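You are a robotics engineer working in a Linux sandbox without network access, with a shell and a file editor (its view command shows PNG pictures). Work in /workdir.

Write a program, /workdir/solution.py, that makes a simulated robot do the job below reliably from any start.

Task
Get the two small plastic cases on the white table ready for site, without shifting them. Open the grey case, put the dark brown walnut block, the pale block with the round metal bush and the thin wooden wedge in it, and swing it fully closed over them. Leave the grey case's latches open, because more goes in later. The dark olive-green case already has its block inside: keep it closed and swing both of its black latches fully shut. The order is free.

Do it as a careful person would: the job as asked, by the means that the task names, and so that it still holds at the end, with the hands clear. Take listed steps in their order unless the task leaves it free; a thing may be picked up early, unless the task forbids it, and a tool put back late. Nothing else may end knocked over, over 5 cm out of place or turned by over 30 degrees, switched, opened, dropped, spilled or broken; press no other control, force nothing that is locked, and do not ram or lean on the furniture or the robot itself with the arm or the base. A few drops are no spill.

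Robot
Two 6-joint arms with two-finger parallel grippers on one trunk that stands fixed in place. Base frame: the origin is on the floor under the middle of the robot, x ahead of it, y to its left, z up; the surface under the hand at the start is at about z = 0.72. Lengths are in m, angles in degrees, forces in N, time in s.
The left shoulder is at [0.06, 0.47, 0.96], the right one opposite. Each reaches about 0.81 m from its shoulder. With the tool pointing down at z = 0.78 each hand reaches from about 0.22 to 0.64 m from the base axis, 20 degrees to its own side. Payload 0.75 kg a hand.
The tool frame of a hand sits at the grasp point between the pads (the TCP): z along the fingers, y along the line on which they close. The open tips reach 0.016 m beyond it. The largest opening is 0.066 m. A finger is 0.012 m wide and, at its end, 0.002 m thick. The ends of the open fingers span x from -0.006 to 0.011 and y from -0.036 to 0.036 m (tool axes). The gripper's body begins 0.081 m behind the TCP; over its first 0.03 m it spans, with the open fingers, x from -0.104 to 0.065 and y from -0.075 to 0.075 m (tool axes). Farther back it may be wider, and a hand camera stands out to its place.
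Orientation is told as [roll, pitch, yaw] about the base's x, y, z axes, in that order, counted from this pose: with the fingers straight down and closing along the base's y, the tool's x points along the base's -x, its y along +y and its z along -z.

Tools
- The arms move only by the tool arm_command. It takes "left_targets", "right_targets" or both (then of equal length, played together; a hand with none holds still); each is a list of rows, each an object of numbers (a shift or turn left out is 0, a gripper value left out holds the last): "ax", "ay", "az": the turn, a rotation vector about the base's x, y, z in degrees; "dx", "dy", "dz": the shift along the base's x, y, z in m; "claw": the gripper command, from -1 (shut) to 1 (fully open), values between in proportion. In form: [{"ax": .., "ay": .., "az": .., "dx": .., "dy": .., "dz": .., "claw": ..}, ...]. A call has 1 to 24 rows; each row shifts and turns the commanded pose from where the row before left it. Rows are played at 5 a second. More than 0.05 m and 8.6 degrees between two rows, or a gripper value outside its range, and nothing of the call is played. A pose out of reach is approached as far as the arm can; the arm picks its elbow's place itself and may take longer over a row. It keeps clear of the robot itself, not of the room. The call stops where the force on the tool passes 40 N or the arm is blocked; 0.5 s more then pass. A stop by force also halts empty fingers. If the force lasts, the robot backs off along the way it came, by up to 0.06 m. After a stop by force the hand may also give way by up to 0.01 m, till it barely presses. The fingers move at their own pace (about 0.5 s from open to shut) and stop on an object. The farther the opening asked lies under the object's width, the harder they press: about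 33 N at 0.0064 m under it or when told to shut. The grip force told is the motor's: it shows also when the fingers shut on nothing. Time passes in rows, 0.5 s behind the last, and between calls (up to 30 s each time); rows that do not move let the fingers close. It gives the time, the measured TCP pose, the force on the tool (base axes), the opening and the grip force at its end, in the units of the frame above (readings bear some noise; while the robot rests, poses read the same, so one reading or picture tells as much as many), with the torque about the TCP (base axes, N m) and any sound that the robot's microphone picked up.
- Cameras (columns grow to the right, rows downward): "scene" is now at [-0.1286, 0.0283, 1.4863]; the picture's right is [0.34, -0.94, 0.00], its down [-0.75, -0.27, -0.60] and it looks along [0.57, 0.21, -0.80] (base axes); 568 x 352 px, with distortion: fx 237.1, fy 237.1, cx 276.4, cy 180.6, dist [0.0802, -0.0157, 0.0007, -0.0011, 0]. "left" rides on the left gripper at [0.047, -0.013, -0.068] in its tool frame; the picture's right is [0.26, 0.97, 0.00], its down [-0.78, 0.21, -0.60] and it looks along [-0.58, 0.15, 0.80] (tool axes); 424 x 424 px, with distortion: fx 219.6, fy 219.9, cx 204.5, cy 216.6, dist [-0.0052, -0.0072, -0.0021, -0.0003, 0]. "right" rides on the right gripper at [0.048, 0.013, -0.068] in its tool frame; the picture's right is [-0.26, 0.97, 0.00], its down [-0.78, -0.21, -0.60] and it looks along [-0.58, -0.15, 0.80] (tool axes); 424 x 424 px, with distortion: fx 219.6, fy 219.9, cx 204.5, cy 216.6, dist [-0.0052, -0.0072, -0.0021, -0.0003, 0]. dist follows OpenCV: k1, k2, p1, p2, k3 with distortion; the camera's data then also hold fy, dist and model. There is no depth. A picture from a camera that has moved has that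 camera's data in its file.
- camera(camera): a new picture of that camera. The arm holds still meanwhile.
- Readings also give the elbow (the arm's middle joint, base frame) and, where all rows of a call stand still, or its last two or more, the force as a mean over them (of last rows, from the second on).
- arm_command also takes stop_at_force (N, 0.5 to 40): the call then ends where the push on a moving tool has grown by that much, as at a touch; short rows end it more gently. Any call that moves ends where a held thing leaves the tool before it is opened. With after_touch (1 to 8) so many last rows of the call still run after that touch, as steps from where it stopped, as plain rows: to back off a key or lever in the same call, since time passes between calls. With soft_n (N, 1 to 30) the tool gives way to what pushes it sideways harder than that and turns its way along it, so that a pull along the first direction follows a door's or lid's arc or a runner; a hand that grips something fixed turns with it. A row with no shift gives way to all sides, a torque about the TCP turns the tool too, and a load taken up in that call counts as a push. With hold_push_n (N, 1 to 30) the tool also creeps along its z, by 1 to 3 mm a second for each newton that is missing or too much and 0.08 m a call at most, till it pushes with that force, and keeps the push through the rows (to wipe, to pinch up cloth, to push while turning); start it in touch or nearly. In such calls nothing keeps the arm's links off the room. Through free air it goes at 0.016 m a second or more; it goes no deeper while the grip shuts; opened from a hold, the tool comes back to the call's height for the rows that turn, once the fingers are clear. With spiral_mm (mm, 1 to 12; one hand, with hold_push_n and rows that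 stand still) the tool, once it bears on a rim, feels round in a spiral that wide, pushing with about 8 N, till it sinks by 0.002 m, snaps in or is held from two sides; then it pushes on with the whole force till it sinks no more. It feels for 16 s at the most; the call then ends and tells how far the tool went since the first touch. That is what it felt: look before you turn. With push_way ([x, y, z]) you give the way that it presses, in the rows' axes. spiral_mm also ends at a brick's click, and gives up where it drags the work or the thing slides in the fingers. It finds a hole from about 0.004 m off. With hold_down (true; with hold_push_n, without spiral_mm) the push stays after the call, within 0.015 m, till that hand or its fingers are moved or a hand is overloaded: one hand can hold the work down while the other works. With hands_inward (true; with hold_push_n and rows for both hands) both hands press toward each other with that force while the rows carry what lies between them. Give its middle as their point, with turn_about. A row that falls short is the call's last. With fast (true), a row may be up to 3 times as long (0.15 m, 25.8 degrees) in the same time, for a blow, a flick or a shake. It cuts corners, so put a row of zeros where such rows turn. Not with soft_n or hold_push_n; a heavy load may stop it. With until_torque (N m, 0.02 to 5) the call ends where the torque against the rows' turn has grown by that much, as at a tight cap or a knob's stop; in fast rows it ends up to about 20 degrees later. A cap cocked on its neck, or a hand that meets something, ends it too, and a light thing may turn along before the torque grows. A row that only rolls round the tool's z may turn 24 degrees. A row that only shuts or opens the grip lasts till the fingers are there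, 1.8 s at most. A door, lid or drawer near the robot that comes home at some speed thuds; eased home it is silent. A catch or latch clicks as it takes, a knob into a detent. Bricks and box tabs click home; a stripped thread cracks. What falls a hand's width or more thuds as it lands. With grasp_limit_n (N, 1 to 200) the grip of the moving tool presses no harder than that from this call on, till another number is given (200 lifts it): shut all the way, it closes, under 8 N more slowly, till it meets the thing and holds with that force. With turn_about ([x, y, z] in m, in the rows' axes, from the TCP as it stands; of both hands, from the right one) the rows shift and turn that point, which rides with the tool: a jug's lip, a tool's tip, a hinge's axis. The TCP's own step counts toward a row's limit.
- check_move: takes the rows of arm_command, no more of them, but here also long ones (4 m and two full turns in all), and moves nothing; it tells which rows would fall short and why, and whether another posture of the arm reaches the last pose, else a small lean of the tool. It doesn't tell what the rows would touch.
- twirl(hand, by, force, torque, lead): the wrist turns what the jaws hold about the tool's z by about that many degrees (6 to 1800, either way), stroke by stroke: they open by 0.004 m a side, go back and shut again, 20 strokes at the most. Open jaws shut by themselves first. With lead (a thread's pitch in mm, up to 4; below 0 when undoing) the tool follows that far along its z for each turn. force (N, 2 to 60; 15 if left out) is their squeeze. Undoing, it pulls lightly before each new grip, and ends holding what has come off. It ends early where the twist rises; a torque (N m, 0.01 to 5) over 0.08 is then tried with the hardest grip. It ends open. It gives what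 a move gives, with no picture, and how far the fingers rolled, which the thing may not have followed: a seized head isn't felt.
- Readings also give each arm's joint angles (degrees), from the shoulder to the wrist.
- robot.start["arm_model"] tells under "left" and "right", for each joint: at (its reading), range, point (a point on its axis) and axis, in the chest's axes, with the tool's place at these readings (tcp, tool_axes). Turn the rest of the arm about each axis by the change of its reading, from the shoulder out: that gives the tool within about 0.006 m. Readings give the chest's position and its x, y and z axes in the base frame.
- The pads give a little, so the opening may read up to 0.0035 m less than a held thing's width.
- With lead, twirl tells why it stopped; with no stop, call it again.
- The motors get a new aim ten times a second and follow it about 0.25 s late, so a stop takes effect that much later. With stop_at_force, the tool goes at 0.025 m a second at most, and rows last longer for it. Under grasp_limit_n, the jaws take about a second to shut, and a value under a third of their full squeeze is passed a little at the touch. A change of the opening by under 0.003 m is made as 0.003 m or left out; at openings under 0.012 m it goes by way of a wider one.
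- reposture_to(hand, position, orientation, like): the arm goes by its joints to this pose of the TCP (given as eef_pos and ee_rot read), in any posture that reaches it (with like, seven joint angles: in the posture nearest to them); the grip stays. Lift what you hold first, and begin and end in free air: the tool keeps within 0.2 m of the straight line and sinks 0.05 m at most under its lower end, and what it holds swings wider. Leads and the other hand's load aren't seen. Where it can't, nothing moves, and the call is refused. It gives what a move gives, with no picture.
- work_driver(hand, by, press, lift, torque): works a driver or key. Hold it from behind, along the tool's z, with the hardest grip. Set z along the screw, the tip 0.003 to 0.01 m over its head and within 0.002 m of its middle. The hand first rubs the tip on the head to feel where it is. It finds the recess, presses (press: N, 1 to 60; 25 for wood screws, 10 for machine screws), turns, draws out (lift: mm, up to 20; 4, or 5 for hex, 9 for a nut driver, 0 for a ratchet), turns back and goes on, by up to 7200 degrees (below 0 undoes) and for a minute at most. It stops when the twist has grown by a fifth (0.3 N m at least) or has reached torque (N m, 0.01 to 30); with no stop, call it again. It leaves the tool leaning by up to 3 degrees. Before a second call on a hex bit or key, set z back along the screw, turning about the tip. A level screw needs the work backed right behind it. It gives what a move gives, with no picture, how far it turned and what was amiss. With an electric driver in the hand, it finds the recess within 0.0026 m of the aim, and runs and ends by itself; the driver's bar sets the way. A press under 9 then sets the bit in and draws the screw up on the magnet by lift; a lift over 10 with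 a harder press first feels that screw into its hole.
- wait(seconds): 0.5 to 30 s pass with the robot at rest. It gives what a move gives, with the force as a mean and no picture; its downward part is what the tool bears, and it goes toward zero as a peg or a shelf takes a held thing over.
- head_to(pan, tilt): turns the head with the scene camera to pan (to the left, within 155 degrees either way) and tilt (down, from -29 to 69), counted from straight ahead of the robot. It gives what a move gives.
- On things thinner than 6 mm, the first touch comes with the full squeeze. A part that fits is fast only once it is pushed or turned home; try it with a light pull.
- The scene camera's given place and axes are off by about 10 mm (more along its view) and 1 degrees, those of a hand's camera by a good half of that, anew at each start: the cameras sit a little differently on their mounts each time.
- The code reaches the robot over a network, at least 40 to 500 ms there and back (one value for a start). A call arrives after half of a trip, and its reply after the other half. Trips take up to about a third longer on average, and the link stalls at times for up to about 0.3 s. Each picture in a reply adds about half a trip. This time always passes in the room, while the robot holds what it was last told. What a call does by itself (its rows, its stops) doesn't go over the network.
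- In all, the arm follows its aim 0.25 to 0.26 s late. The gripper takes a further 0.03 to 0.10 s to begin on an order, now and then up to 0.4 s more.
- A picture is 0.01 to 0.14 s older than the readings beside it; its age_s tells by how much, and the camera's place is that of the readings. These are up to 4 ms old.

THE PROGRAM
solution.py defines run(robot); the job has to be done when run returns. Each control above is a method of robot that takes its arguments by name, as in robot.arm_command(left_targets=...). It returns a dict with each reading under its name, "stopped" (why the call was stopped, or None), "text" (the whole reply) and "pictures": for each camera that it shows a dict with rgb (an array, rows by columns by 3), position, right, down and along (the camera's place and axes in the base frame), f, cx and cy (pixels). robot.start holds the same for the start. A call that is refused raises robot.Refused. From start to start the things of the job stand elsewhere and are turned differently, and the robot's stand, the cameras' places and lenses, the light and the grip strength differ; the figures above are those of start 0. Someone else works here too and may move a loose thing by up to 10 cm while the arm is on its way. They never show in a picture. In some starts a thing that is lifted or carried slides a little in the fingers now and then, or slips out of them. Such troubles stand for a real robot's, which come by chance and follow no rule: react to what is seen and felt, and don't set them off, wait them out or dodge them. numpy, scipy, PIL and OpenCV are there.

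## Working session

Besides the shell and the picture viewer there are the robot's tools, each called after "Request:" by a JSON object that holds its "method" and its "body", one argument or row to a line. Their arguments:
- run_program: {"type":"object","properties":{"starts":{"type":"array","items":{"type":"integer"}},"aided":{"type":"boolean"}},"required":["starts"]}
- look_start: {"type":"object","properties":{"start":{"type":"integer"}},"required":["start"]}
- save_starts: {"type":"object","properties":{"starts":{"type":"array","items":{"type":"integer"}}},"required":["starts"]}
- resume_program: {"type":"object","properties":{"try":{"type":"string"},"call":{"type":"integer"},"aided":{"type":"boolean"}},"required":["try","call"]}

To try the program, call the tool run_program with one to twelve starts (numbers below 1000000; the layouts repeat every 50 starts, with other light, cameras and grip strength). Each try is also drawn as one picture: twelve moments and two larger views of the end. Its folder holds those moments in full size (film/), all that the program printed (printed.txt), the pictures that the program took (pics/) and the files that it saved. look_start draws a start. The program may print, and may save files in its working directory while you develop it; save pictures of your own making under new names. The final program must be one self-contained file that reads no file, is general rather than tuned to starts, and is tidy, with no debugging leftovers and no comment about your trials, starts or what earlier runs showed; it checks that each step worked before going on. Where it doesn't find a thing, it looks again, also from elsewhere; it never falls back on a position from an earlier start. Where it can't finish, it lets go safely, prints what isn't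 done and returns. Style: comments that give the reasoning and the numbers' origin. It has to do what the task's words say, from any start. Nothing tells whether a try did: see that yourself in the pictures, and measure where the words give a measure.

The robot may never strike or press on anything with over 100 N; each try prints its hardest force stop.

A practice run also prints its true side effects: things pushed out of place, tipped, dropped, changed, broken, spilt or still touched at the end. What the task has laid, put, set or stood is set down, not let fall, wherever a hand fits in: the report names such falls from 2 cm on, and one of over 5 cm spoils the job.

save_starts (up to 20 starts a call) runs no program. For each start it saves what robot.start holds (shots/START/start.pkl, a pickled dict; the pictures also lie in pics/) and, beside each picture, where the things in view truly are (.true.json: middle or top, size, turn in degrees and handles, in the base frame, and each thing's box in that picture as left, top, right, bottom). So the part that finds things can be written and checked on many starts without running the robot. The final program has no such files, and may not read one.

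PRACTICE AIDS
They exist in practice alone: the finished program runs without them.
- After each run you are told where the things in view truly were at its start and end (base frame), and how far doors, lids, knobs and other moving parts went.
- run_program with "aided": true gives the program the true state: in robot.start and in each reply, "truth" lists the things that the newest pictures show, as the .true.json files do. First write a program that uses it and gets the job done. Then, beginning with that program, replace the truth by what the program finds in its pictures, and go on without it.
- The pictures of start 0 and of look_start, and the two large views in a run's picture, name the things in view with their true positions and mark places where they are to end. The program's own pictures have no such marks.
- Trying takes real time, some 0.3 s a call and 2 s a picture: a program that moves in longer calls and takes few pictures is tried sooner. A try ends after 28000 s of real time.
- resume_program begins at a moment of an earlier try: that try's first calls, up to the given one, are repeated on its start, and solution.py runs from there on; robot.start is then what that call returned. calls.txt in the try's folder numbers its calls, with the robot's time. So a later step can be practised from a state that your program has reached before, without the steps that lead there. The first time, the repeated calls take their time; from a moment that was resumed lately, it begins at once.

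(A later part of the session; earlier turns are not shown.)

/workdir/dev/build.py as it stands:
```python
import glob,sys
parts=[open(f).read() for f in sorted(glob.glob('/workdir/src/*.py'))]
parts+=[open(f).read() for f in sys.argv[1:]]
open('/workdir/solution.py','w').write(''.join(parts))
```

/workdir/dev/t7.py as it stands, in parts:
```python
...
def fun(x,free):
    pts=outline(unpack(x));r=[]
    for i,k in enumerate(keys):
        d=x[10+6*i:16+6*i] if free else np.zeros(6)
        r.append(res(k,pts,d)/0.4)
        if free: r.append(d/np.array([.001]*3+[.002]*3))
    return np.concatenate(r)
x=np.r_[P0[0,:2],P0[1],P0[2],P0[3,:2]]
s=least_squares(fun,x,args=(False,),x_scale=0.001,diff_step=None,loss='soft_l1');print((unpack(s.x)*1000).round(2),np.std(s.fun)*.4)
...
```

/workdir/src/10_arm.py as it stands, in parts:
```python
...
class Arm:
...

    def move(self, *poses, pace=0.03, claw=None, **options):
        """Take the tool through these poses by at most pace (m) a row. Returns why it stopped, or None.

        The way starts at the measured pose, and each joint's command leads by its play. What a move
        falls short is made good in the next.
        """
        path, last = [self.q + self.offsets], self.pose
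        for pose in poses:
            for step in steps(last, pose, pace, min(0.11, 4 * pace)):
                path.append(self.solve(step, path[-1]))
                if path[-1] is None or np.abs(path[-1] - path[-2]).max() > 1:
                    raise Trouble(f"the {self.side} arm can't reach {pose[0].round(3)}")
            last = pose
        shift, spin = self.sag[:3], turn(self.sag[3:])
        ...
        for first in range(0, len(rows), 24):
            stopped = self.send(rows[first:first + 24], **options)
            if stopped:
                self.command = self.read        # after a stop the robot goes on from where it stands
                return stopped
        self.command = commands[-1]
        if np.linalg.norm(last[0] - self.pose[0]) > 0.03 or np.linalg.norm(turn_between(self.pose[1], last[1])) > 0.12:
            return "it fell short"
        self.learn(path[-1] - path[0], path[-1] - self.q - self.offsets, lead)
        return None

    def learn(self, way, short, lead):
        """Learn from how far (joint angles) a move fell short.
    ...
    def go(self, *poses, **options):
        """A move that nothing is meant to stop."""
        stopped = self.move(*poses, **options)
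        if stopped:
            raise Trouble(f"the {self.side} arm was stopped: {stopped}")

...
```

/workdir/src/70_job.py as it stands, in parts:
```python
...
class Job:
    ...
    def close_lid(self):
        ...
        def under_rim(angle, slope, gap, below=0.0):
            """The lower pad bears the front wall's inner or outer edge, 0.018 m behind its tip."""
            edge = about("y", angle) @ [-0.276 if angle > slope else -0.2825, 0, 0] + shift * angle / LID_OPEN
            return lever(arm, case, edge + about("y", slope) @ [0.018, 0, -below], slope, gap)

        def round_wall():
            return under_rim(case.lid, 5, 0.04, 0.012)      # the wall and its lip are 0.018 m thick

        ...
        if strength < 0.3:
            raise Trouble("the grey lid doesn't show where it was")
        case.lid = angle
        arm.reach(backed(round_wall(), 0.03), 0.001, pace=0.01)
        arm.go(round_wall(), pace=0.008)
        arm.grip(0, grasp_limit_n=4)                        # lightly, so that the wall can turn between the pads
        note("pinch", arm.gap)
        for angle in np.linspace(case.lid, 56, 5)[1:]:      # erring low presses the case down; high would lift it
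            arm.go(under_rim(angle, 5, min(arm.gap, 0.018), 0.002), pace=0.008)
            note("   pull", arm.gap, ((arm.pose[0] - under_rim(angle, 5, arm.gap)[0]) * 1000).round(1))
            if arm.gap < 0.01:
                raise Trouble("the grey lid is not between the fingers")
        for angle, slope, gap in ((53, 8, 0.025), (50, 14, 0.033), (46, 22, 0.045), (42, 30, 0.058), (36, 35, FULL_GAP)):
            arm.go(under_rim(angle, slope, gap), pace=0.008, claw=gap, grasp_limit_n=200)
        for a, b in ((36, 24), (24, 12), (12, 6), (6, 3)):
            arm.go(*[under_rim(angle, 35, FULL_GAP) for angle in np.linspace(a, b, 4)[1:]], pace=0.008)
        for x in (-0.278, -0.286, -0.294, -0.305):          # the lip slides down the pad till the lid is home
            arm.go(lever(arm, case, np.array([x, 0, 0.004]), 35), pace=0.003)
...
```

```bash
cd /workdir; cut -c1-200 runs/022_start10/notes.txt; grep "pull\|pinch\|lid\|feel" runs/022_start0/notes.txt | cut -c1-110
```

```text
[52 c35] calibration 0.91 [0.0007 0.0007]
[52 c35] grey case [0.6828 0.259  0.7938 0.727 ] 0.59
[52 c35] olive case [ 0.6956 -0.0373  0.8331  0.3048] 0.55
[52 c35] walnut block [404.3 404.9 740.1] yaw -0.3 tilt 0.0 0.74 TRUE roughlock [404 403 740] 0.0 0
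[52 c35] bushed block [301.5 290.9 739.9] yaw 111.9 tilt 0.0 0.47 TRUE bushelock [301 290 741] -69.0 1 | brassbush 0.0
[52 c35] wedge [306.3 144.9 727.9] yaw 93.6 tilt 0.0 0.55 TRUE oak wedge [305 144 729] 93.0 0
[52 c35] mark pull  l -0.0 | pull c [519 255 757] -90.0 0 | hinge l -0.0
[83 c39] refit olive case [-0.3  0.2  2.7 -0.1] 0.49
[98 c47] HEARD click
[101 c50] latch 1 14 [(1, 0.49), (10, 0.46), (22, 0.35), (41, 0.22), (58, 0.13), (75, 0.14)]
[101 c50] mark hinge l -0.0 | hingec [529 -40 776] -90.0 0 | pull  l -0.0 | pull c [519 255 757] -90.0 0
[110 c56] refit olive case [-0.5 -1.7 -0.1 -0.1] 0.5
[124 c64] HEARD click
[128 c67] latch 0 14 [(1, 0.44), (10, 0.47), (22, 0.38), (40, 0.25), (57, 0.24), (69, 0.2)]
[135 c69] mark hinge l -0.0 | hingec [529 -40 776] -90.0 0 | pull  l -0.0 | pull c [519 255 757] -90.0 0
[143 c73] refit grey case [-0.6 -1.  -1.2 -0.1] 0.57
[180 c91] lid [82.   2.7  0.6] 0.54
[180 c91] mark pull  l 81.6 | pull c [519 255 758] -89.0 0 | hinge l -0.0
[180 c91] pack wedge cost 0.1 room 13 hold [-24.   0.  10.] shift [0. 0. 4.]
[187 c94] near wedge [306.4 144.8 728.9] yaw 93.5 tilt 0.0 0.46 TRUE oak wedge [305 144 729] 93.0 0
[187 c94] near bushed block [ 350.4 -188.3  749.7] yaw 2.6 tilt 90.0 0.09 TRUE bushelock [301 290 741] -69.0 1 | brassbush 0.0
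[187 c94] near walnut block None 0.0 TRUE roughlock [404 403 740] 0.0 0
[190 c96] near wedge [306.3 144.4 729.2] yaw 93.7 tilt 0.0 0.5 TRUE oak wedge [305 144 729] 93.0 0
[190 c96] near bushed block [287.6 170.9 753.3] yaw -84.3 tilt 90.0 0.21 TRUE bushelock [301 290 741] -69.0 1 | brassbush 0.0
[190 c96] near walnut block None 0.0 TRUE roughlock [404 403 740] 0.0 0
[196 c99]    feel [-2.2  1.4  0.8] [ 0.9 -0.6  6.8]
[198 c100]    feel [ 0.8 -0.5  0.6] [-5.2  6.3  6.8]
[200 c101] gap 0.0288
[202 c103] in hand [  2.6   0.5   4.9 -10.3] 0.5 0.5 gap 0.0288 [308.  145.3 810.7] yaw 93.3 tilt 9.8 TRUE oak wedge [307 145 810] 93.0 10
[211 c106] in hand [ 1.5  0.1 -1.3 -1.8] 0.57 0.57 gap 0.0288 [533.5 219.5 827.8] yaw 1.2 tilt 3.1 TRUE oak wedge [533 217 827] 1.0 2
[215 c108]    feel [0.  0.5 0.7] [ 3.4 -0.5  6.2]
[216 c109]    feel [-0.8  0.6  0.2] [ 2.4 -1.6  5.3]
[218 c110]    feel [ 1.1 -1.2  1.4] [-5.4  1.6  6.3]
[220 c111]    feel [ 1.6 -0.6  3.3] [-13.5   8.1   7.9]
[225 c115] set [537.1 221.1 735.6] yaw 1.4 tilt 0.0 [ 1.5 -2.4  2.1] 0.63 TRUE oak wedge [537 219 736] 1.0 0
[225 c115] mark pull c [519 255 758] -89.0 0 | pull  l 81.6 | hinge l -0.0 | hingec [529 -40 776] -90.0 0
[225 c115] pack bushed block cost 4 room 10 hold [ 4.  0. 42.] shift [0. 0. 4.]
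[244 c120] near bushed block [300.4 290.5 739.5] yaw 111.9 tilt 0.0 0.4 TRUE bushelock [301 290 741] -69.0 1 | brassbush 0.0
[244 c120] near walnut block [403.7 411.6 733.2] yaw -2.2 tilt 0.0 0.42 TRUE roughlock [404 403 740] 0.0 0
[247 c122] near bushed block [300.5 290.2 739.8] yaw 111.7 tilt 0.0 0.39 TRUE bushelock [301 290 741] -69.0 1 | brassbush 0.0
[247 c122] near walnut block [340.8 393.7 738.8] yaw 3.5 tilt 0.0 0.0 TRUE roughlock [404 403 740] 0.0 0
[252 c124]    feel [0.6 0.6 0.1] [ 0.7 -2.6  7.2]
[253 c125]    feel [-1.3  0.6 -0.2] [-0.2 -0.7  7.5]
[255 c126] gap 0.0272
[258 c128] in hand [ 0.4  1.1  0.4 -1.7] 0.41 0.41 gap 0.0275 [301.6 288.3 832.4] yaw 112.0 tilt 2.1 TRUE bushelock [301 288 832] -68.0 1 | brassbush 0.0
[266 c131] in hand [-1.6  0.3  0.4  1.6] 0.43 0.43 gap 0.0275 [463.2 276.2 834.1] yaw 0.6 tilt 2.2 TRUE bushelock [463 274 834] -179.0 2 | brassbush -0.0
[272 c134]    feel [0.4 1.3 2.6] [ 1.8 -0.8  5.3]
[274 c135]    feel [-1.2 -0.8  1. ] [ 3.6 -0.4  3.6]
[275 c136]    feel [-1.6  0.3  0.2] [-3.1  0.7  3.6]
[277 c137]    feel [-0.6 -0.1  1.9] [-2.9 -0.2  4.8]
[282 c141] set [462.5 277.5 745.4] yaw 0.6 tilt 0.0 [-0.5  0.8  0.8] 0.52 TRUE bushelock [462 275 747] -180.0 0 | brassbush 0.0
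[282 c141] mark pull c [519 255 757] -89.0 0 | pull  l 81.8 | hinge l -0.0 | hingec [529 -40 776] -90.0 0
[282 c141] pack walnut block cost 4.4 room 8 hold [-39.   0.  15.] shift [0. 0. 4.]
[298 c146] near walnut block [403.1 404.5 739.3] yaw -0.2 tilt 0.0 0.63 TRUE roughlock [404 403 740] 0.0 0
[301 c148] near walnut block [403.2 404.5 739.6] yaw -0.1 tilt 0.0 0.7 TRUE roughlock [404 403 740] 0.0 0
[305 c150]    feel [0.3 1.1 0.5] [-9.3  3.2  5.4]
[307 c151]    feel [-0.8  0.5 -0.5] [-8.9  1.7  8.3]
[308 c152] gap 0.0595
[311 c154] in hand [ 0.1 -0.5 -0.   0.1] 0.6 0.6 gap 0.0595 [403.7 403.7 834.9] yaw 0.4 tilt 0.0 TRUE roughlock [405 402 835] 0.0 0
[316 c156] in hand [ 0.3 -0.1 -0.3 -0.3] 0.54 0.54 gap 0.0595 [580.9 282.8 828.1] yaw 0.3 tilt 1.1 TRUE roughlock [581 280 828] 0.0 1
[321 c159]    feel [-2.5  0.6 -1.3] [ 2.9 -1.8  3.9]
[323 c160]    feel [0.4 0.7 1.6] [-13.    6.8   3.5]
[324 c161]    feel [-3.2  1.4 -2. ] [ 0.5 -0.6  3.9]
[326 c162]    feel [-1.5  0.5  1.6] [-14.4   6.4   6.7]
[331 c166] set [582.2 283.3 746.8] yaw 1.1 tilt 0.0 [-0.7 -0.7  2.2] 0.57 TRUE roughlock [582 280 746] 1.0 0
[331 c166] mark pull c [519 255 757] -89.0 0 | pull  l 81.8 | hinge l -0.0 | hingec [529 -40 776] -90.0 0
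[348 c173] lid [81.7  2.1  0.7] 0.56
[364 c180] pinch 0.0208
[366 c181]    pull 0.0186 [-0.8  0.7  3.7]
[368 c182]    pull 0.0186 [-0.5  0.2  3.8]
[370 c183]    pull 0.0186 [-0.6 -0.4  4. ]
[372 c184]    pull 0.0186 [-0.6 -1.1  2.5]
[401 c199] lid [-0.  -0.5 -0.5] 0.55
[40 c35] mark pull  l -0.0 | pull c [519 255 757] -90.0 0 | hinge l -0.0
[84 c51] mark hinge l -0.0 | hingec [529 -40 776] -90.0 0 | pull  l -0.0 | pull c [519 255 757] -90.0 0
[111 c69] mark hinge l -0.0 | hingec [529 -40 776] -90.0 0 | pull  l -0.0 | pull c [519 255 757] -90.0 0
[148 c90] lid [82.2  2.2  0.5] 0.54
[148 c90] mark pull  l 82.1 | pull c [519 255 758] -90.0 0 | hinge l -0.0
[165 c101]    feel [-0.7  1.1 -0.1] [-5.6 10.2  6.1]
[167 c102]    feel [-0.7  0.1  0.1] [-6.2  9.8  6.4]
[181 c110]    feel [-1.5  1.4 -0.3] [ 1.9 -0.8  4.7]
[183 c111]    feel [-0.8 -0.4 -0.9] [ 3.7 -1.7  4.9]
[184 c112]    feel [ 0.9 -1.   2.1] [-8.7  3.7  5. ]
[186 c113]    feel [ 1.3 -0.9  3.4] [-17.8   9.4   7.5]
[190 c117] mark pull c [519 255 758] -90.0 1 | pull  l 82.3 | hinge l -0.0 | hingec [529 -40 776] -90.0 0
[216 c128]    feel [-0.6  0.1  0.2] [ 2.3 -2.4  7. ]
[218 c129]    feel [-0.2  0.7  1.5] [ 2.4 -3.7  7.2]
[234 c138]    feel [-1.5  0.5  3. ] [ 2.5 -0.6  5.4]
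[235 c139]    feel [-0.6  1.3  0.4] [ 2.7 -1.6  4.3]
[237 c140]    feel [0.4 0.2 0.6] [-6.2  2.8  2.9]
[238 c141]    feel [-1.2  0.4  2.7] [-11.3   5.8   9.7]
[243 c145] mark pull c [520 254 757] -90.0 0 | pull  l 82.5 | hinge l -0.0 | hingec [529 -40 776] -90.0 0
[255 c152]    feel [-0.4  0.   0.4] [ 3.1 -1.   6.6]
[257 c153]    feel [-0.3  0.2 -0.7] [ 2.8 -1.7  5.2]
[272 c161]    feel [-1.3  1.8  1.1] [ 3.8 -1.8  3.2]
[274 c162]    feel [-0.3 -0.9  0.3] [-19.1   8.8   2. ]
[275 c163]    feel [-2.2  0.   0.2] [ 3.  -1.4  3.2]
[277 c164]    feel [-0.8 -0.1  2.5] [-18.2   6.2   8.4]
[281 c168] mark pull c [520 254 758] -90.0 0 | pull  l 82.5 | hinge l -0.0
[296 c175] lid [82.1 -1.1  2.1] 0.58
[306 c179] pinch 0.0203
[308 c180]    pull 0.0177 [ 0.9 -0.8  4.3]
[310 c181]    pull 0.0182 [-1.8 -0.4  3.2]
[311 c182]    pull 0.0182 [-1.9 -0.7  3.5]
[313 c183]    pull 0.0182 [-1.5 -1.   4. ]
[339 c198] lid [-0.1 -0.5 -0.4] 0.55
```

```bash
cd /workdir && python3 - <<'E'
p='src/10_arm.py'; s=open(p).read()
s=s.replace("def move(self, *poses, pace=0.03, claw=None, **options):","def move(self, *poses, pace=0.03, claw=None, free=True, **options):")
s=s.replace('''        falls short is made good in the next.
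''','''        falls short is made good in the next, unless the hand is not free but guided by a thing.
''')
s=s.replace('''        self.learn(path[-1] - path[0], path[-1] - self.q - self.offsets, lead)
''','''        if free:
            self.learn(path[-1] - path[0], path[-1] - self.q - self.offsets, lead)
''')
open(p,'w').write(s)
p='src/70_job.py'; s=open(p).read()
s=s.replace("return under_rim(case.lid, 5, 0.04, 0.012)      # the wall and its lip are 0.018 m thick","return under_rim(case.lid, 5, 0.04, 0.008)      # the wall and its lip are 0.021 m thick")
s=s.replace("arm.go(under_rim(angle, 5, min(arm.gap, 0.018), 0.002), pace=0.008)","arm.go(under_rim(angle, 5, 0.021), pace=0.008, free=False)")
s=s.replace("under_rim(angle, 5, arm.gap)[0]) * 1000).round(1))","under_rim(angle, 5, 0.021)[0]) * 1000).round(1), arm.force)")
open(p,'w').write(s)
E
cat > dev/digest.py <<'E'
"""Short digest of a run's notes: python3 dev/digest.py 023"""
import sys,glob,re,numpy as np
for d in sorted(glob.glob(f'/workdir/runs/{sys.argv[1]}_start*'),key=lambda d:int(d.split('start')[1])):
    L=open(d+'/notes.txt').read().split('\n'); print('==',d.split('/')[-1]); out=[]; cur=None; feel=[]; low={}
    for l in L:
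        m=re.match(r'\[(\d+) (c\d+)\] +(.*)',l)
        if not m:
            if l: print('  ',l[:160])
            continue
        t,c,r=m.groups(); f=lambda x:[float(v) for v in re.findall(r'-?\d+\.?\d*',x)]
        if r.startswith('calib'): out.append('cal %.2f'%f(r)[0])
        elif r.startswith(('grey case','olive case')): out.append('%.2f'%f(r)[-1])
        elif r.startswith('refit'): v=f(r); out.append('rf %.0f/%.2f'%(np.linalg.norm(v[:3]),v[-1]))
        elif r.startswith('latch'): out.append('L%d'%f(r)[1])
        elif r.startswith('lid'): v=f(r); out.append('lid %.1f/%.2f'%(v[0],v[-1]))
        elif r.startswith('pack'): cur=r.split()[1]; v=f(r); out.append('\n   %s %s c%.0f r%.0f s%.0f'%(c,cur,v[0],v[1],np.hypot(*v[-3:-1])))
        elif r.startswith(('near','in hand','set','walnut','bushed','wedge')):
            if r.startswith('near') and r.split()[1]!=cur: continue
            a,b=r.split('TRUE'); p=re.findall(r'\[([^\]]*)\] yaw',a); q=re.findall(r'\[([^\]]*)\]',b)
            e='%.0f'%np.linalg.norm(np.array(f(p[0]))-f(q[0])) if p and q else '?'
            if r.startswith('in hand'): v=f(a); out.append('h%.2f e%s'%(v[4],e)+(' SLID%s'%v[:4] if max(np.abs(v[:4]))>4 else ''))
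            else: out.append('%s%.2f e%s'%(r[0],f(a)[-1],e))
        elif r.startswith('feel'):
            v=f(r)
            if max(np.abs(v[:3]))>4.2: out.append('feel%s'%v[:3])
        elif r.startswith('pinch'): out.append(r)
        elif r.startswith('pull'): v=f(r); out.append('%.0f:%.0f'%(v[0]*1000,v[3]))
        elif r.startswith(('mark','gap','HEARD click')): pass
        else: out.append('\n   !! %s %s'%(c,r[:150]))
    print('  ',' '.join(out))
E
python3 dev/build.py dev/spy.py
```

```text
(no output)
```

Request:
{"method": "run_program", "body": {
  "starts": [1,2,3,4,5,6],
  "aided": true
}}

```text
start 1: the program ran to its end; ended at 330 s after 203 calls; force stops 0; side effects: none; picture: runs/023_start1/film.png
truly, at the start (base frame, m): rough walnut block middle [0.327, 0.39, 0.74], turned 96.0 degrees; bushed block middle [0.3, 0.198, 0.741], turned 3.0 degrees; left latch middle [0.374, -0.02, 0.804], turned to 70.0 degrees (shut 0.0, open 70.0); right latch middle [0.374, -0.161, 0.804], turned to 70.0 degrees (shut 0.0, open 70.0); oak wedge middle [0.3, 0.09, 0.729], turned 90.0 degrees; right latch middle [0.364, 0.133, 0.765], turned to 70.0 degrees (shut 0.0, open 70.0); brass bush middle [0.3, 0.198, 0.765], slid to 0.0 (shut 0.0, open 0.016); pull jig case lid middle [0.537, 0.205, 0.815], turned to -0.0 degrees (shut 0.0, open 105.0); hinge jig case lid middle [0.548, -0.09, 0.854], turned to -0.0 degrees (shut 0.0, open 105.0); left latch middle [0.363, 0.274, 0.765], turned to 70.0 degrees (shut 0.0, open 70.0); shop rag middle [0.468, 0.151, 0.721], its own corners [[0.614, 0.04, 0.721], [0.572, 0.295, 0.721], [0.332, 0.26, 0.721], [0.373, 0.004, 0.721]], 100% lying open; pull jig case middle [0.519, 0.205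, 0.757], turned -90.0 degrees; hinge jig case middle [0.529, -0.09, 0.776], turned -90.0 degrees; battery pack middle [0.712, 0.26, 0.758], turned 90.0 degrees; nut driver middle [0.335, 0.579, 0.853], turned 90.0 degrees
truly, at the end (base frame, m): left latch middle [0.4, -0.021, 0.825], turned to 0.1 degrees (shut 0.0, open 70.0); right latch middle [0.4, -0.161, 0.824], turned to 0.0 degrees (shut 0.0, open 70.0); nut driver middle [0.335, 0.579, 0.853], turned 90.0 degrees; left latch middle [0.363, 0.273, 0.765], turned to 70.0 degrees (shut 0.0, open 70.0); right latch middle [0.364, 0.132, 0.765], turned to 70.0 degrees (shut 0.0, open 70.0); pull jig case lid middle [0.537, 0.204, 0.815], turned to -0.0 degrees (shut 0.0, open 105.0); hinge jig case lid middle [0.547, -0.091, 0.854], turned to -0.0 degrees (shut 0.0, open 105.0); pull jig case middle [0.518, 0.204, 0.757], turned -89.0 degrees; shop rag middle [0.468, 0.151, 0.721], its own corners [[0.614, 0.04, 0.721], [0.572, 0.295, 0.721], [0.332, 0.26, 0.721], [0.373, 0.004, 0.721]], 100% lying open; tool tote middle [0.399, 0.711, 0.888], turned 90.0 degrees; hinge jig case middle [0.529, -0.09, 0.776], turned -90.0 degrees; plywood strip middle [0.583, 0.593, 0.765], turned 95.0 degrees
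truly, parts that move: left latch turns from 0 (shut) to 70 (open) degrees: 70 at the start, 11.7 to 70 on the way, 11.7 at the end; right latch turns from 0 (shut) to 70 (open) degrees: 70 at the start, 0 to 70 on the way, 0 at the end; right latch turns from 0 (shut) to 70 (open) degrees: 70 at the start, 70 to 70 on the way, 70 at the end; brass bush slides from 0 (shut) to 16 (open) mm: 0 at the start, 0 to 0 on the way, 0 at the end; pull jig case lid turns from 0 (shut) to 105 (open) degrees: -0 at the start, -0 to 81.9 on the way, -0 at the end; hinge jig case lid turns from 0 (shut) to 105 (open) degrees: -0 at the start, -0 to -0 on the way, -0 at the end; left latch turns from 0 (shut) to 70 (open) degrees: 70 at the start, 70 to 70 on the way, 70 at the end; left latch turns from 0 (shut) to 70 (open) degrees: 0.1 at the start, 0.1 to 0.1 on the way, 0.1 at the end
Done.
cpu 39

start 2: the program ran to its end; ended at 578 s after 271 calls; force stops 1, the hardest at 40 N; side effects: none; picture: runs/023_start2/film.png
truly, at the start (base frame, m): rough walnut block middle [0.478, 0.398, 0.74], turned 163.0 degrees; bushed block middle [0.364, 0.227, 0.741], turned -95.0 degrees; left latch middle [0.424, -0.02, 0.804], turned to 70.0 degrees (shut 0.0, open 70.0); right latch middle [0.424, -0.161, 0.804], turned to 70.0 degrees (shut 0.0, open 70.0); oak wedge middle [0.356, 0.062, 0.729], turned -103.0 degrees; brass bush middle [0.363, 0.227, 0.766], slid to 0.0 (shut 0.0, open 0.016); left latch middle [0.414, 0.274, 0.765], turned to 69.7 degrees (shut 0.0, open 70.0); right latch middle [0.415, 0.133, 0.765], turned to 70.0 degrees (shut 0.0, open 70.0); pull jig case lid middle [0.588, 0.205, 0.815], turned to -0.0 degrees (shut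 0.0, open 105.0); hinge jig case lid middle [0.598, -0.09, 0.854], turned to -0.0 degrees (shut 0.0, open 105.0); shop rag middle [0.518, 0.151, 0.721], its own corners [[0.664, 0.04, 0.721], [0.622, 0.295, 0.721], [0.382, 0.26, 0.721], [0.423, 0.004, 0.721]], 100% lying open; pull jig case middle [0.569, 0.205, 0.757], turned -90.0 degrees; nut driver middle [0.385, 0.579, 0.853], turned 90.0 degrees; hinge jig case middle [0.579, -0.09, 0.776], turned -90.0 degrees
truly, at the end (base frame, m): left latch middle [0.451, -0.02, 0.825], turned to 0.1 degrees (shut 0.0, open 70.0); right latch middle [0.451, -0.161, 0.824], turned to 0.0 degrees (shut 0.0, open 70.0); nut driver middle [0.385, 0.579, 0.853], turned 90.0 degrees; left latch middle [0.413, 0.273, 0.766], turned to 68.6 degrees (shut 0.0, open 70.0); right latch middle [0.414, 0.132, 0.765], turned to 70.0 degrees (shut 0.0, open 70.0); pull jig case lid middle [0.587, 0.205, 0.815], turned to -0.0 degrees (shut 0.0, open 105.0); hinge jig case lid middle [0.598, -0.09, 0.854], turned to -0.0 degrees (shut 0.0, open 105.0); pull jig case middle [0.568, 0.205, 0.757], turned -89.0 degrees; shop rag middle [0.519, 0.151, 0.721], its own corners [[0.664, 0.04, 0.721], [0.622, 0.295, 0.721], [0.383, 0.26, 0.721], [0.423, 0.004, 0.721]], 100% lying open; tool tote middle [0.449, 0.711, 0.888], turned 90.0 degrees
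truly, parts that move: left latch turns from 0 (shut) to 70 (open) degrees: 70 at the start, 0.1 to 70 on the way, 0.1 at the end; right latch turns from 0 (shut) to 70 (open) degrees: 70 at the start, 0 to 70 on the way, 0 at the end; brass bush slides from 0 (shut) to 16 (open) mm: 0 at the start, 0 to 0 on the way, 0 at the end; left latch turns from 0 (shut) to 70 (open) degrees: 69.7 at the start, 68.4 to 69.7 on the way, 68.4 at the end; right latch turns from 0 (shut) to 70 (open) degrees: 70 at the start, 70 to 70 on the way, 70 at the end; pull jig case lid turns from 0 (shut) to 105 (open) degrees: -0 at the start, -0 to 81.8 on the way, -0 at the end; hinge jig case lid turns from 0 (shut) to 105 (open) degrees: -0 at the start, -0 to -0 on the way, -0 at the end; right latch turns from 0 (shut) to 70 (open) degrees: 70 at the start, 70 to 70 on the way, 70 at the end
A step failed: the left arm was stopped: stopped in row 2 (left hand): the force on the tool passed its limit at 40 N (the readings are from after the stop); the commanded pose is now the measured one.
A step failed: the grey lid is not fully closed.
Done.
cpu 52

start 3: the program ran to its end; ended at 398 s after 221 calls; force stops 0; side effects: none; picture: runs/023_start3/film.png
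truly, at the start (base frame, m): rough walnut block middle [0.364, 0.378, 0.74], turned -171.0 degrees; bushed block middle [0.309, 0.255, 0.741], turned -98.0 degrees; left latch middle [0.374, -0.02, 0.804], turned to 70.0 degrees (shut 0.0, open 70.0); right latch middle [0.374, -0.161, 0.804], turned to 70.0 degrees (shut 0.0, open 70.0); oak wedge middle [0.3, 0.09, 0.729], turned 90.0 degrees; brass bush middle [0.308, 0.255, 0.765], slid to 0.0 (shut 0.0, open 0.016); left latch middle [0.363, 0.274, 0.765], turned to 69.8 degrees (shut 0.0, open 70.0); pull jig case lid middle [0.537, 0.205, 0.815], turned to -0.0 degrees (shut 0.0, open 105.0); right latch middle [0.364, 0.133, 0.765], turned to 70.0 degrees (shut 0.0, open 70.0); hinge jig case lid middle [0.548, -0.09, 0.854], turned to -0.0 degrees (shut 0.0, open 105.0); pull jig case middle [0.519, 0.205, 0.757], turned -90.0 degrees; shop rag middle [0.468, 0.151, 0.721], its own corners [[0.614, 0.04, 0.721], [0.572, 0.295, 0.721], [0.332, 0.26, 0.721], [0.373, 0.004, 0.721]], 100% lying open; nut driver middle [0.335, 0.579, 0.853], turned 90.0 degrees; hinge jig case middle [0.529, -0.09, 0.776], turned -90.0 degrees
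truly, at the end (base frame, m): left latch middle [0.401, -0.02, 0.825], turned to 0.1 degrees (shut 0.0, open 70.0); right latch middle [0.401, -0.161, 0.824], turned to 0.0 degrees (shut 0.0, open 70.0); nut driver middle [0.335, 0.579, 0.853], turned 90.0 degrees; left latch middle [0.364, 0.274, 0.767], turned to 66.0 degrees (shut 0.0, open 70.0); right latch middle [0.364, 0.134, 0.765], turned to 70.0 degrees (shut 0.0, open 70.0); pull jig case lid middle [0.537, 0.205, 0.815], turned to -0.0 degrees (shut 0.0, open 105.0); hinge jig case lid middle [0.548, -0.091, 0.854], turned to -0.0 degrees (shut 0.0, open 105.0); pull jig case middle [0.519, 0.205, 0.757], turned -90.0 degrees; shop rag middle [0.468, 0.151, 0.721], its own corners [[0.614, 0.04, 0.721], [0.572, 0.295, 0.721], [0.332, 0.26, 0.721], [0.373, 0.004, 0.721]], 100% lying open; tool tote middle [0.399, 0.711, 0.888], turned 90.0 degrees; hinge jig case middle [0.529, -0.09, 0.776], turned -90.0 degrees; plywood strip middle [0.583, 0.593, 0.765], turned 95.0 degrees
truly, parts that move: left latch turns from 0 (shut) to 70 (open) degrees: 70 at the start, 0.1 to 70 on the way, 0.1 at the end; right latch turns from 0 (shut) to 70 (open) degrees: 70 at the start, 0 to 70 on the way, 0 at the end; brass bush slides from 0 (shut) to 16 (open) mm: 0 at the start, 0 to 0 on the way, 0 at the end; left latch turns from 0 (shut) to 70 (open) degrees: 69.8 at the start, 66 to 70 on the way, 66 at the end; pull jig case lid turns from 0 (shut) to 105 (open) degrees: -0 at the start, -0 to 81.2 on the way, -0 at the end; right latch turns from 0 (shut) to 70 (open) degrees: 70 at the start, 70 to 70 on the way, 70 at the end; hinge jig case lid turns from 0 (shut) to 105 (open) degrees: -0 at the start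, -0 to -0 on the way, -0 at the end; right latch turns from 0 (shut) to 70 (open) degrees: 70 at the start, 70 to 70 on the way, 70 at the end
Done.
cpu 37

start 4: the program ran to its end; ended at 359 s after 213 calls; force stops 0; side effects: none; picture: runs/023_start4/film.png
truly, at the start (base frame, m): rough walnut block middle [0.416, 0.391, 0.74], turned 164.0 degrees; bushed block middle [0.302, 0.231, 0.741], turned 9.0 degrees; left latch middle [0.374, -0.02, 0.804], turned to 70.0 degrees (shut 0.0, open 70.0); right latch middle [0.374, -0.161, 0.804], turned to 70.0 degrees (shut 0.0, open 70.0); oak wedge middle [0.3, 0.09, 0.729], turned 90.0 degrees; hinge jig case lid middle [0.548, -0.09, 0.854], turned to -0.0 degrees (shut 0.0, open 105.0); left latch middle [0.363, 0.274, 0.765], turned to 70.0 degrees (shut 0.0, open 70.0); brass bush middle [0.301, 0.231, 0.766], slid to 0.0 (shut 0.0, open 0.016); right latch middle [0.364, 0.133, 0.765], turned to 70.0 degrees (shut 0.0, open 70.0); pull jig case lid middle [0.537, 0.205, 0.815], turned to -0.0 degrees (shut 0.0, open 105.0); hinge jig case middle [0.529, -0.09, 0.776], turned -90.0 degrees; shop rag middle [0.468, 0.151, 0.721], its own corners [[0.614, 0.04, 0.721], [0.572, 0.295, 0.721], [0.332, 0.26, 0.721], [0.373, 0.004, 0.721]], 100% lying open; pull jig case middle [0.519, 0.205, 0.757], turned -90.0 degrees; nut driver middle [0.335, 0.579, 0.853], turned 90.0 degrees; battery pack middle [0.712, 0.26, 0.758], turned 90.0 degrees
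truly, at the end (base frame, m): left latch middle [0.401, -0.02, 0.825], turned to 0.1 degrees (shut 0.0, open 70.0); right latch middle [0.401, -0.161, 0.824], turned to 0.0 degrees (shut 0.0, open 70.0); nut driver middle [0.335, 0.579, 0.853], turned 90.0 degrees; left latch middle [0.363, 0.274, 0.765], turned to 70.0 degrees (shut 0.0, open 70.0); pull jig case lid middle [0.536, 0.204, 0.815], turned to -0.0 degrees (shut 0.0, open 105.0); right latch middle [0.363, 0.133, 0.765], turned to 70.0 degrees (shut 0.0, open 70.0); hinge jig case lid middle [0.548, -0.09, 0.854], turned to -0.0 degrees (shut 0.0, open 105.0); pull jig case middle [0.518, 0.204, 0.757], turned -90.0 degrees; shop rag middle [0.468, 0.151, 0.721], its own corners [[0.614, 0.04, 0.721], [0.572, 0.295, 0.721], [0.332, 0.26, 0.721], [0.373, 0.004, 0.721]], 100% lying open; tool tote middle [0.399, 0.711, 0.888], turned 90.0 degrees; hinge jig case middle [0.529, -0.09, 0.776], turned -90.0 degrees; screwdriver middle [0.421, 0.712, 0.74], turned 90.0 degrees; screwdriver middle [0.453, 0.712, 0.74], turned 90.0 degrees; plywood strip middle [0.583, 0.593, 0.765], turned 95.0 degrees
truly, parts that move: left latch turns from 0 (shut) to 70 (open) degrees: 70 at the start, 0.1 to 70 on the way, 0.1 at the end; right latch turns from 0 (shut) to 70 (open) degrees: 70 at the start, 0 to 70 on the way, 0 at the end; hinge jig case lid turns from 0 (shut) to 105 (open) degrees: -0 at the start, -0 to -0 on the way, -0 at the end; left latch turns from 0 (shut) to 70 (open) degrees: 70 at the start, 70 to 70 on the way, 70 at the end; brass bush slides from 0 (shut) to 16 (open) mm: 0 at the start, 0 to 0 on the way, 0 at the end; right latch turns from 0 (shut) to 70 (open) degrees: 70 at the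 start, 70 to 70 on the way, 70 at the end; pull jig case lid turns from 0 (shut) to 105 (open) degrees: -0 at the start, -0 to 81.5 on the way, -0 at the end; right latch turns from 0 (shut) to 70 (open) degrees: 70 at the start, 70 to 70 on the way, 70 at the end
Done.
cpu 36

start 5: the program ran to its end; ended at 367 s after 202 calls; force stops 0; side effects: none; picture: runs/023_start5/film.png
truly, at the start (base frame, m): rough walnut block middle [0.417, 0.458, 0.74], turned -163.0 degrees; bushed block middle [0.305, 0.3, 0.741], turned 90.0 degrees; left latch middle [0.374, 0.03, 0.804], turned to 70.0 degrees (shut 0.0, open 70.0); right latch middle [0.374, -0.111, 0.804], turned to 70.0 degrees (shut 0.0, open 70.0); oak wedge middle [0.3, 0.14, 0.729], turned 90.0 degrees; hinge jig case lid middle [0.548, -0.04, 0.854], turned to -0.0 degrees (shut 0.0, open 105.0); hinge jig case middle [0.529, -0.04, 0.776], turned -90.0 degrees; brass bush middle [0.304, 0.3, 0.765], slid to 0.0 (shut 0.0, open 0.016); right latch middle [0.365, 0.183, 0.765], turned to 70.0 degrees (shut 0.0, open 70.0); left latch middle [0.364, 0.324, 0.765], turned to 70.0 degrees (shut 0.0, open 70.0); pull jig case lid middle [0.537, 0.255, 0.815], turned to -0.0 degrees (shut 0.0, open 105.0); shop rag middle [0.468, 0.201, 0.721], its own corners [[0.614, 0.09, 0.721], [0.572, 0.345, 0.721], [0.332, 0.31, 0.721], [0.373, 0.054, 0.721]], 100% lying open; nut driver middle [0.335, 0.629, 0.853], turned 90.0 degrees; pull jig case middle [0.519, 0.255, 0.757], turned -90.0 degrees
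truly, at the end (base frame, m): left latch middle [0.401, 0.03, 0.825], turned to 0.1 degrees (shut 0.0, open 70.0); right latch middle [0.401, -0.111, 0.824], turned to 0.0 degrees (shut 0.0, open 70.0); left latch middle [0.363, 0.324, 0.765], turned to 70.0 degrees (shut 0.0, open 70.0); nut driver middle [0.335, 0.629, 0.853], turned 90.0 degrees; right latch middle [0.363, 0.183, 0.765], turned to 70.0 degrees (shut 0.0, open 70.0); pull jig case lid middle [0.537, 0.254, 0.815], turned to -0.0 degrees (shut 0.0, open 105.0); pull jig case middle [0.518, 0.254, 0.757], turned -90.0 degrees; shop rag middle [0.468, 0.201, 0.721], its own corners [[0.614, 0.09, 0.721], [0.572, 0.345, 0.721], [0.332, 0.31, 0.721], [0.373, 0.054, 0.721]], 100% lying open; hinge jig case lid middle [0.548, -0.04, 0.854], turned to -0.0 degrees (shut 0.0, open 105.0)
truly, parts that move: left latch turns from 0 (shut) to 70 (open) degrees: 70 at the start, 0.1 to 70 on the way, 0.1 at the end; right latch turns from 0 (shut) to 70 (open) degrees: 70 at the start, 0 to 70 on the way, 0 at the end; hinge jig case lid turns from 0 (shut) to 105 (open) degrees: -0 at the start, -0 to -0 on the way, -0 at the end; brass bush slides from 0 (shut) to 16 (open) mm: 0 at the start, 0 to 0 on the way, 0 at the end; right latch turns from 0 (shut) to 70 (open) degrees: 70 at the start, 70 to 70 on the way, 70 at the end; left latch turns from 0 (shut) to 70 (open) degrees: 70 at the start, 70 to 70 on the way, 70 at the end; pull jig case lid turns from 0 (shut) to 105 (open) degrees: -0 at the start, -0 to 81.8 on the way, -0 at the end; right latch turns from 0 (shut) to 70 (open) degrees: 70 at the start, 70 to 70 on the way, 70 at the end
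Done.
cpu 36

start 6: the program ran to its end; ended at 546 s after 291 calls; force stops 0; side effects: jig case lid was changed; bushed block was dropped, not set down; bushed block was let fall 67 cm into its place; picture: runs/023_start6/film.png
truly, at the start (base frame, m): rough walnut block middle [0.391, 0.404, 0.74], turned -11.0 degrees; bushed block middle [0.302, 0.244, 0.741], turned 71.0 degrees; left latch middle [0.374, -0.02, 0.804], turned to 70.0 degrees (shut 0.0, open 70.0); right latch middle [0.374, -0.161, 0.804], turned to 70.0 degrees (shut 0.0, open 70.0); oak wedge middle [0.299, 0.136, 0.729], turned -114.0 degrees; hinge jig case lid middle [0.548, -0.09, 0.854], turned to -0.0 degrees (shut 0.0, open 105.0); right latch middle [0.364, 0.133, 0.765], turned to 70.0 degrees (shut 0.0, open 70.0); hinge jig case middle [0.529, -0.09, 0.776], turned -90.0 degrees; brass bush middle [0.301, 0.244, 0.765], slid to 0.0 (shut 0.0, open 0.016); left latch middle [0.364, 0.274, 0.765], turned to 70.0 degrees (shut 0.0, open 70.0); pull jig case lid middle [0.537, 0.205, 0.815], turned to -0.0 degrees (shut 0.0, open 105.0); shop rag middle [0.468, 0.151, 0.721], its own corners [[0.614, 0.04, 0.721], [0.572, 0.295, 0.721], [0.332, 0.26, 0.721], [0.373, 0.004, 0.721]], 100% lying open; pull jig case middle [0.519, 0.205, 0.757], turned -90.0 degrees
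truly, at the end (base frame, m): rough walnut block middle [0.591, 0.226, 0.746], turned -180.0 degrees; pull jig case inside top [0.541, 0.204, 0.727], turned -90.0 degrees; bushed block middle [0.113, 0.161, 0.066], turned 113.0 degrees; left latch middle [0.401, -0.02, 0.825], turned to 0.1 degrees (shut 0.0, open 70.0); right latch middle [0.401, -0.161, 0.824], turned to 0.0 degrees (shut 0.0, open 70.0); oak wedge middle [0.539, 0.166, 0.736], turned -179.0 degrees; nut driver middle [0.335, 0.579, 0.853], turned 90.0 degrees; left latch middle [0.365, 0.274, 0.767], turned to 70.0 degrees (shut 0.0, open 70.0); nut driver middle [0.44, 0.579, 0.853], turned 90.0 degrees; right latch middle [0.366, 0.133, 0.767], turned to 70.0 degrees (shut 0.0, open 70.0); hinge jig case lid middle [0.548, -0.091, 0.854], turned to -0.0 degrees (shut 0.0, open 105.0); pull jig case middle [0.52, 0.204, 0.758], turned -90.0 degrees; shop rag middle [0.468, 0.151, 0.721], its own corners [[0.614, 0.04, 0.721], [0.572, 0.295, 0.721], [0.332, 0.26, 0.721], [0.373, 0.004, 0.721]], 100% lying open; screwdriver middle [0.325, 0.712, 0.74], turned 90.0 degrees; screwdriver middle [0.357, 0.712, 0.74], turned 90.0 degrees; tool tote middle [0.399, 0.711, 0.888], turned 90.0 degrees
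truly, parts that move: left latch turns from 0 (shut) to 70 (open) degrees: 70 at the start, 0.1 to 70 on the way, 0.1 at the end; right latch turns from 0 (shut) to 70 (open) degrees: 70 at the start, 0 to 70 on the way, 0 at the end; hinge jig case lid turns from 0 (shut) to 105 (open) degrees: -0 at the start, -0 to -0 on the way, -0 at the end; right latch turns from 0 (shut) to 70 (open) degrees: 70 at the start, 70 to 70 on the way, 70 at the end; brass bush slides from 0 (shut) to 16 (open) mm: 0 at the start, 0 to 0 on the way, 0 at the end; left latch turns from 0 (shut) to 70 (open) degrees: 70 at the start, 70 to 70 on the way, 70 at the end; pull jig case lid turns from 0 (shut) to 105 (open) degrees: -0 at the start, -0 to 80.8 on the way, 80.7 at the end; right latch turns from 0 (shut) to 70 (open) degrees: 10.2 at the start, 0 to 10.2 on the way, 0 at the end
A step failed: the left arm was stopped: stopped in row 8 (left hand): the held thing left the tool; the commanded pose is now the measured one.
A step failed: the bushed block is nowhere to be seen.
A step failed: the bushed block is nowhere to be seen.
A step failed: the bushed block is nowhere to be seen.
A step failed: the bushed block is nowhere to be seen.
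A step failed: the bushed block is nowhere to be seen.
A step failed: the bushed block is nowhere to be seen.
A step failed: the bushed block is nowhere to be seen.
Not done: the bushed block is not in the grey case; the grey case is not closed.
cpu 87
```

```bash
cd /workdir; python3 dev/digest.py 023
```

```text
== 023_start1
   cal 0.90 0.59 0.55 w0.73 e5 b0.47 e5 w0.55 e5 rf 2/0.49 L10 rf 1/0.50 L7 rf 2/0.57 lid 82.4/0.52 
   c92 wedge c0 r13 s0 n0.49 e5 n0.54 e5 h0.55 e6 h0.60 e6 s0.67 e6 
   c115 bushed c0 r14 s0 n0.39 e5 n0.41 e5 h0.35 e7 SLID[-0.8, 1.6, 4.6, -1.0] h0.38 e6 SLID[0.3, 0.8, -4.4, 0.1] s0.51 e6 
   c142 walnut c0 r22 s0 n0.74 e7 n0.73 e7 h0.67 e7 h0.60 e7 feel[3.9, -2.1, 6.0] s0.58 e6 lid 81.8/0.56 pinch 0.0166 17:2 18:2 18:2 19:2 lid 0.0/0.59
== 023_start2
   cal 0.94 0.55 0.58 w0.70 e5 b0.44 e4 w0.55 e3 rf 5/0.54 L10 rf 1/0.54 L10 rf 3/0.54 lid 82.4/0.52 
   c91 wedge c0 r12 s0 n0.43 e2 n0.42 e2 h0.51 e3 h0.56 e4 
   !! c108 STOPPED stopped in row 2 (left hand): the force on the tool passed its limit at 40 N (the readings are from after the stop); the commanded pose is now feel[2.0, -2.9, 7.6] 
   !! c122 TROUBLE the left arm was stopped: stopped in row 2 (left hand): the force on the tool passed its limit at 40 N (the readings are from after the stop); lid 83.8/0.71 0.47 w0.70 e5 b0.43 e4 w0.53 e3 
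   c143 wedge c0 r8 s0 n0.49 e2 n0.51 e2 h0.62 e2 h0.50 e3 s0.57 e5 
   c167 bushed c4 r12 s24 n0.43 e3 n0.33 e3 h0.42 e3 h0.48 e3 s0.52 e5 
   c193 walnut c0 r17 s0 n0.62 e5 n0.63 e6 h0.61 e6 h0.57 e4 s0.48 e5 lid 82.4/0.49 pinch 0.0199 17:4 17:4 18:4 19:4 lid 3.0/0.40 
   !! c250 TROUBLE the grey lid is not fully closed lid -0.2/0.55 0.58
== 023_start3
   cal 0.93 0.56 0.55 w0.63 e2 b0.40 e3 w0.48 e2 rf 4/0.51 L7 rf 0/0.54 L10 rf 2/0.52 lid 81.7/0.48 
   c97 wedge c0 r15 s0 n0.42 e1 n0.47 e1 h0.51 e1 h0.56 e2 s0.60 e2 
   c127 bushed c4 r17 s24 n0.36 e3 n0.38 e3 h0.39 e2 h0.31 e3 s0.49 e3 
   c160 walnut c0 r11 s0 n0.65 e3 n0.66 e3 h0.65 e3 h0.51 e2 s0.49 e2 lid 82.0/0.48 pinch 0.0194 17:3 17:3 18:3 19:3 lid 0.1/0.52
== 023_start4
   cal 0.93 0.58 0.57 w0.71 e7 b0.44 e6 w0.51 e5 rf 2/0.51 L14 rf 3/0.52 L14 rf 3/0.53 lid 81.5/0.55 
   c95 wedge c0 r12 s0 n0.45 e5 n0.50 e5 h0.53 e6 h0.58 e9 s0.63 e9 
   c124 bushed c0 r16 s16 n0.34 e6 n0.35 e6 h0.32 e7 h0.36 e7 s0.49 e7 
   c154 walnut c1 r15 s0 n0.64 e7 n0.67 e7 h0.62 e8 h0.54 e9 s0.61 e10 lid 81.2/0.53 pinch 0.018 19:3 19:2 19:3 19:4 lid -0.2/0.51
== 023_start5
   cal 0.96 0.60 0.57 w0.71 e11 b0.46 e9 w0.57 e8 rf 4/0.54 L14 rf 1/0.56 L10 rf 3/0.58 lid 82.1/0.53 
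   c90 wedge c0 r12 s0 n0.48 e8 n0.53 e7 h0.58 e7 h0.59 e8 s0.66 e8 
   c115 bushed c4 r24 s16 n0.43 e8 n0.35 e8 h0.41 e8 h0.44 e8 s0.54 e9 
   c141 walnut c0 r30 s0 n0.71 e11 n0.71 e11 h0.68 e11 h0.60 e8 feel[-5.3, 2.1, -4.2] s0.60 e8 lid 82.6/0.52 pinch 0.0171 17:3 17:2 17:2 19:3 lid 0.0/0.57
== 023_start6
   cal 0.93 0.60 0.56 w0.75 e2 b0.46 e3 w0.59 e2 rf 4/0.49 L7 rf 2/0.52 L14 rf 5/0.56 lid 81.8/0.56 
   c94 bushed c0 r9 s24 n0.43 e4 n0.35 e4 
   !! c105 STOPPED stopped in row 8 (left hand): the held thing left the tool; the commanded pose is now the measured one 
   !! c105 HEARD thud 
   !! c105 TROUBLE the left arm was stopped: stopped in row 8 (left hand): the held thing left the tool; the commanded pose is now the measured one lid 82.8/0.74 0.52 w0.74 e2 b0.20 e972 w0.58 e2 
   c124 wedge c2 r4 s0 n0.50 e1 n0.49 e1 h0.55 e2 h0.57 e3 s0.63 e4 
   c148 walnut c2 r27 s0 n0.69 e3 n0.72 e2 h0.66 e2 h0.58 e4 feel[2.6, -0.9, 5.6] feel[-4.3, 1.7, -2.7] s0.58 e3 
   !! c173 TROUBLE the bushed block is nowhere to be seen lid 83.3/0.74 0.52 w0.62 e3 b0.21 e975 w0.68 e3 
   !! c194 TROUBLE the bushed block is nowhere to be seen lid 82.4/0.74 0.52 w0.63 e3 b0.21 e975 w0.68 e3 
   !! c213 TROUBLE the bushed block is nowhere to be seen lid 81.6/0.74 0.52 w0.62 e3 b0.21 e976 w0.68 e3 
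   !! c232 TROUBLE the bushed block is nowhere to be seen lid 83.1/0.74 0.52 w0.63 e3 b0.20 e973 w0.69 e3 
   !! c251 TROUBLE the bushed block is nowhere to be seen lid 82.4/0.73 0.52 w0.62 e3 b0.20 e971 w0.68 e3 
   !! c270 TROUBLE the bushed block is nowhere to be seen lid 82.9/0.74 0.52 w0.62 e3 b0.21 e975 w0.69 e3 
   !! c289 TROUBLE the bushed block is nowhere to be seen
```

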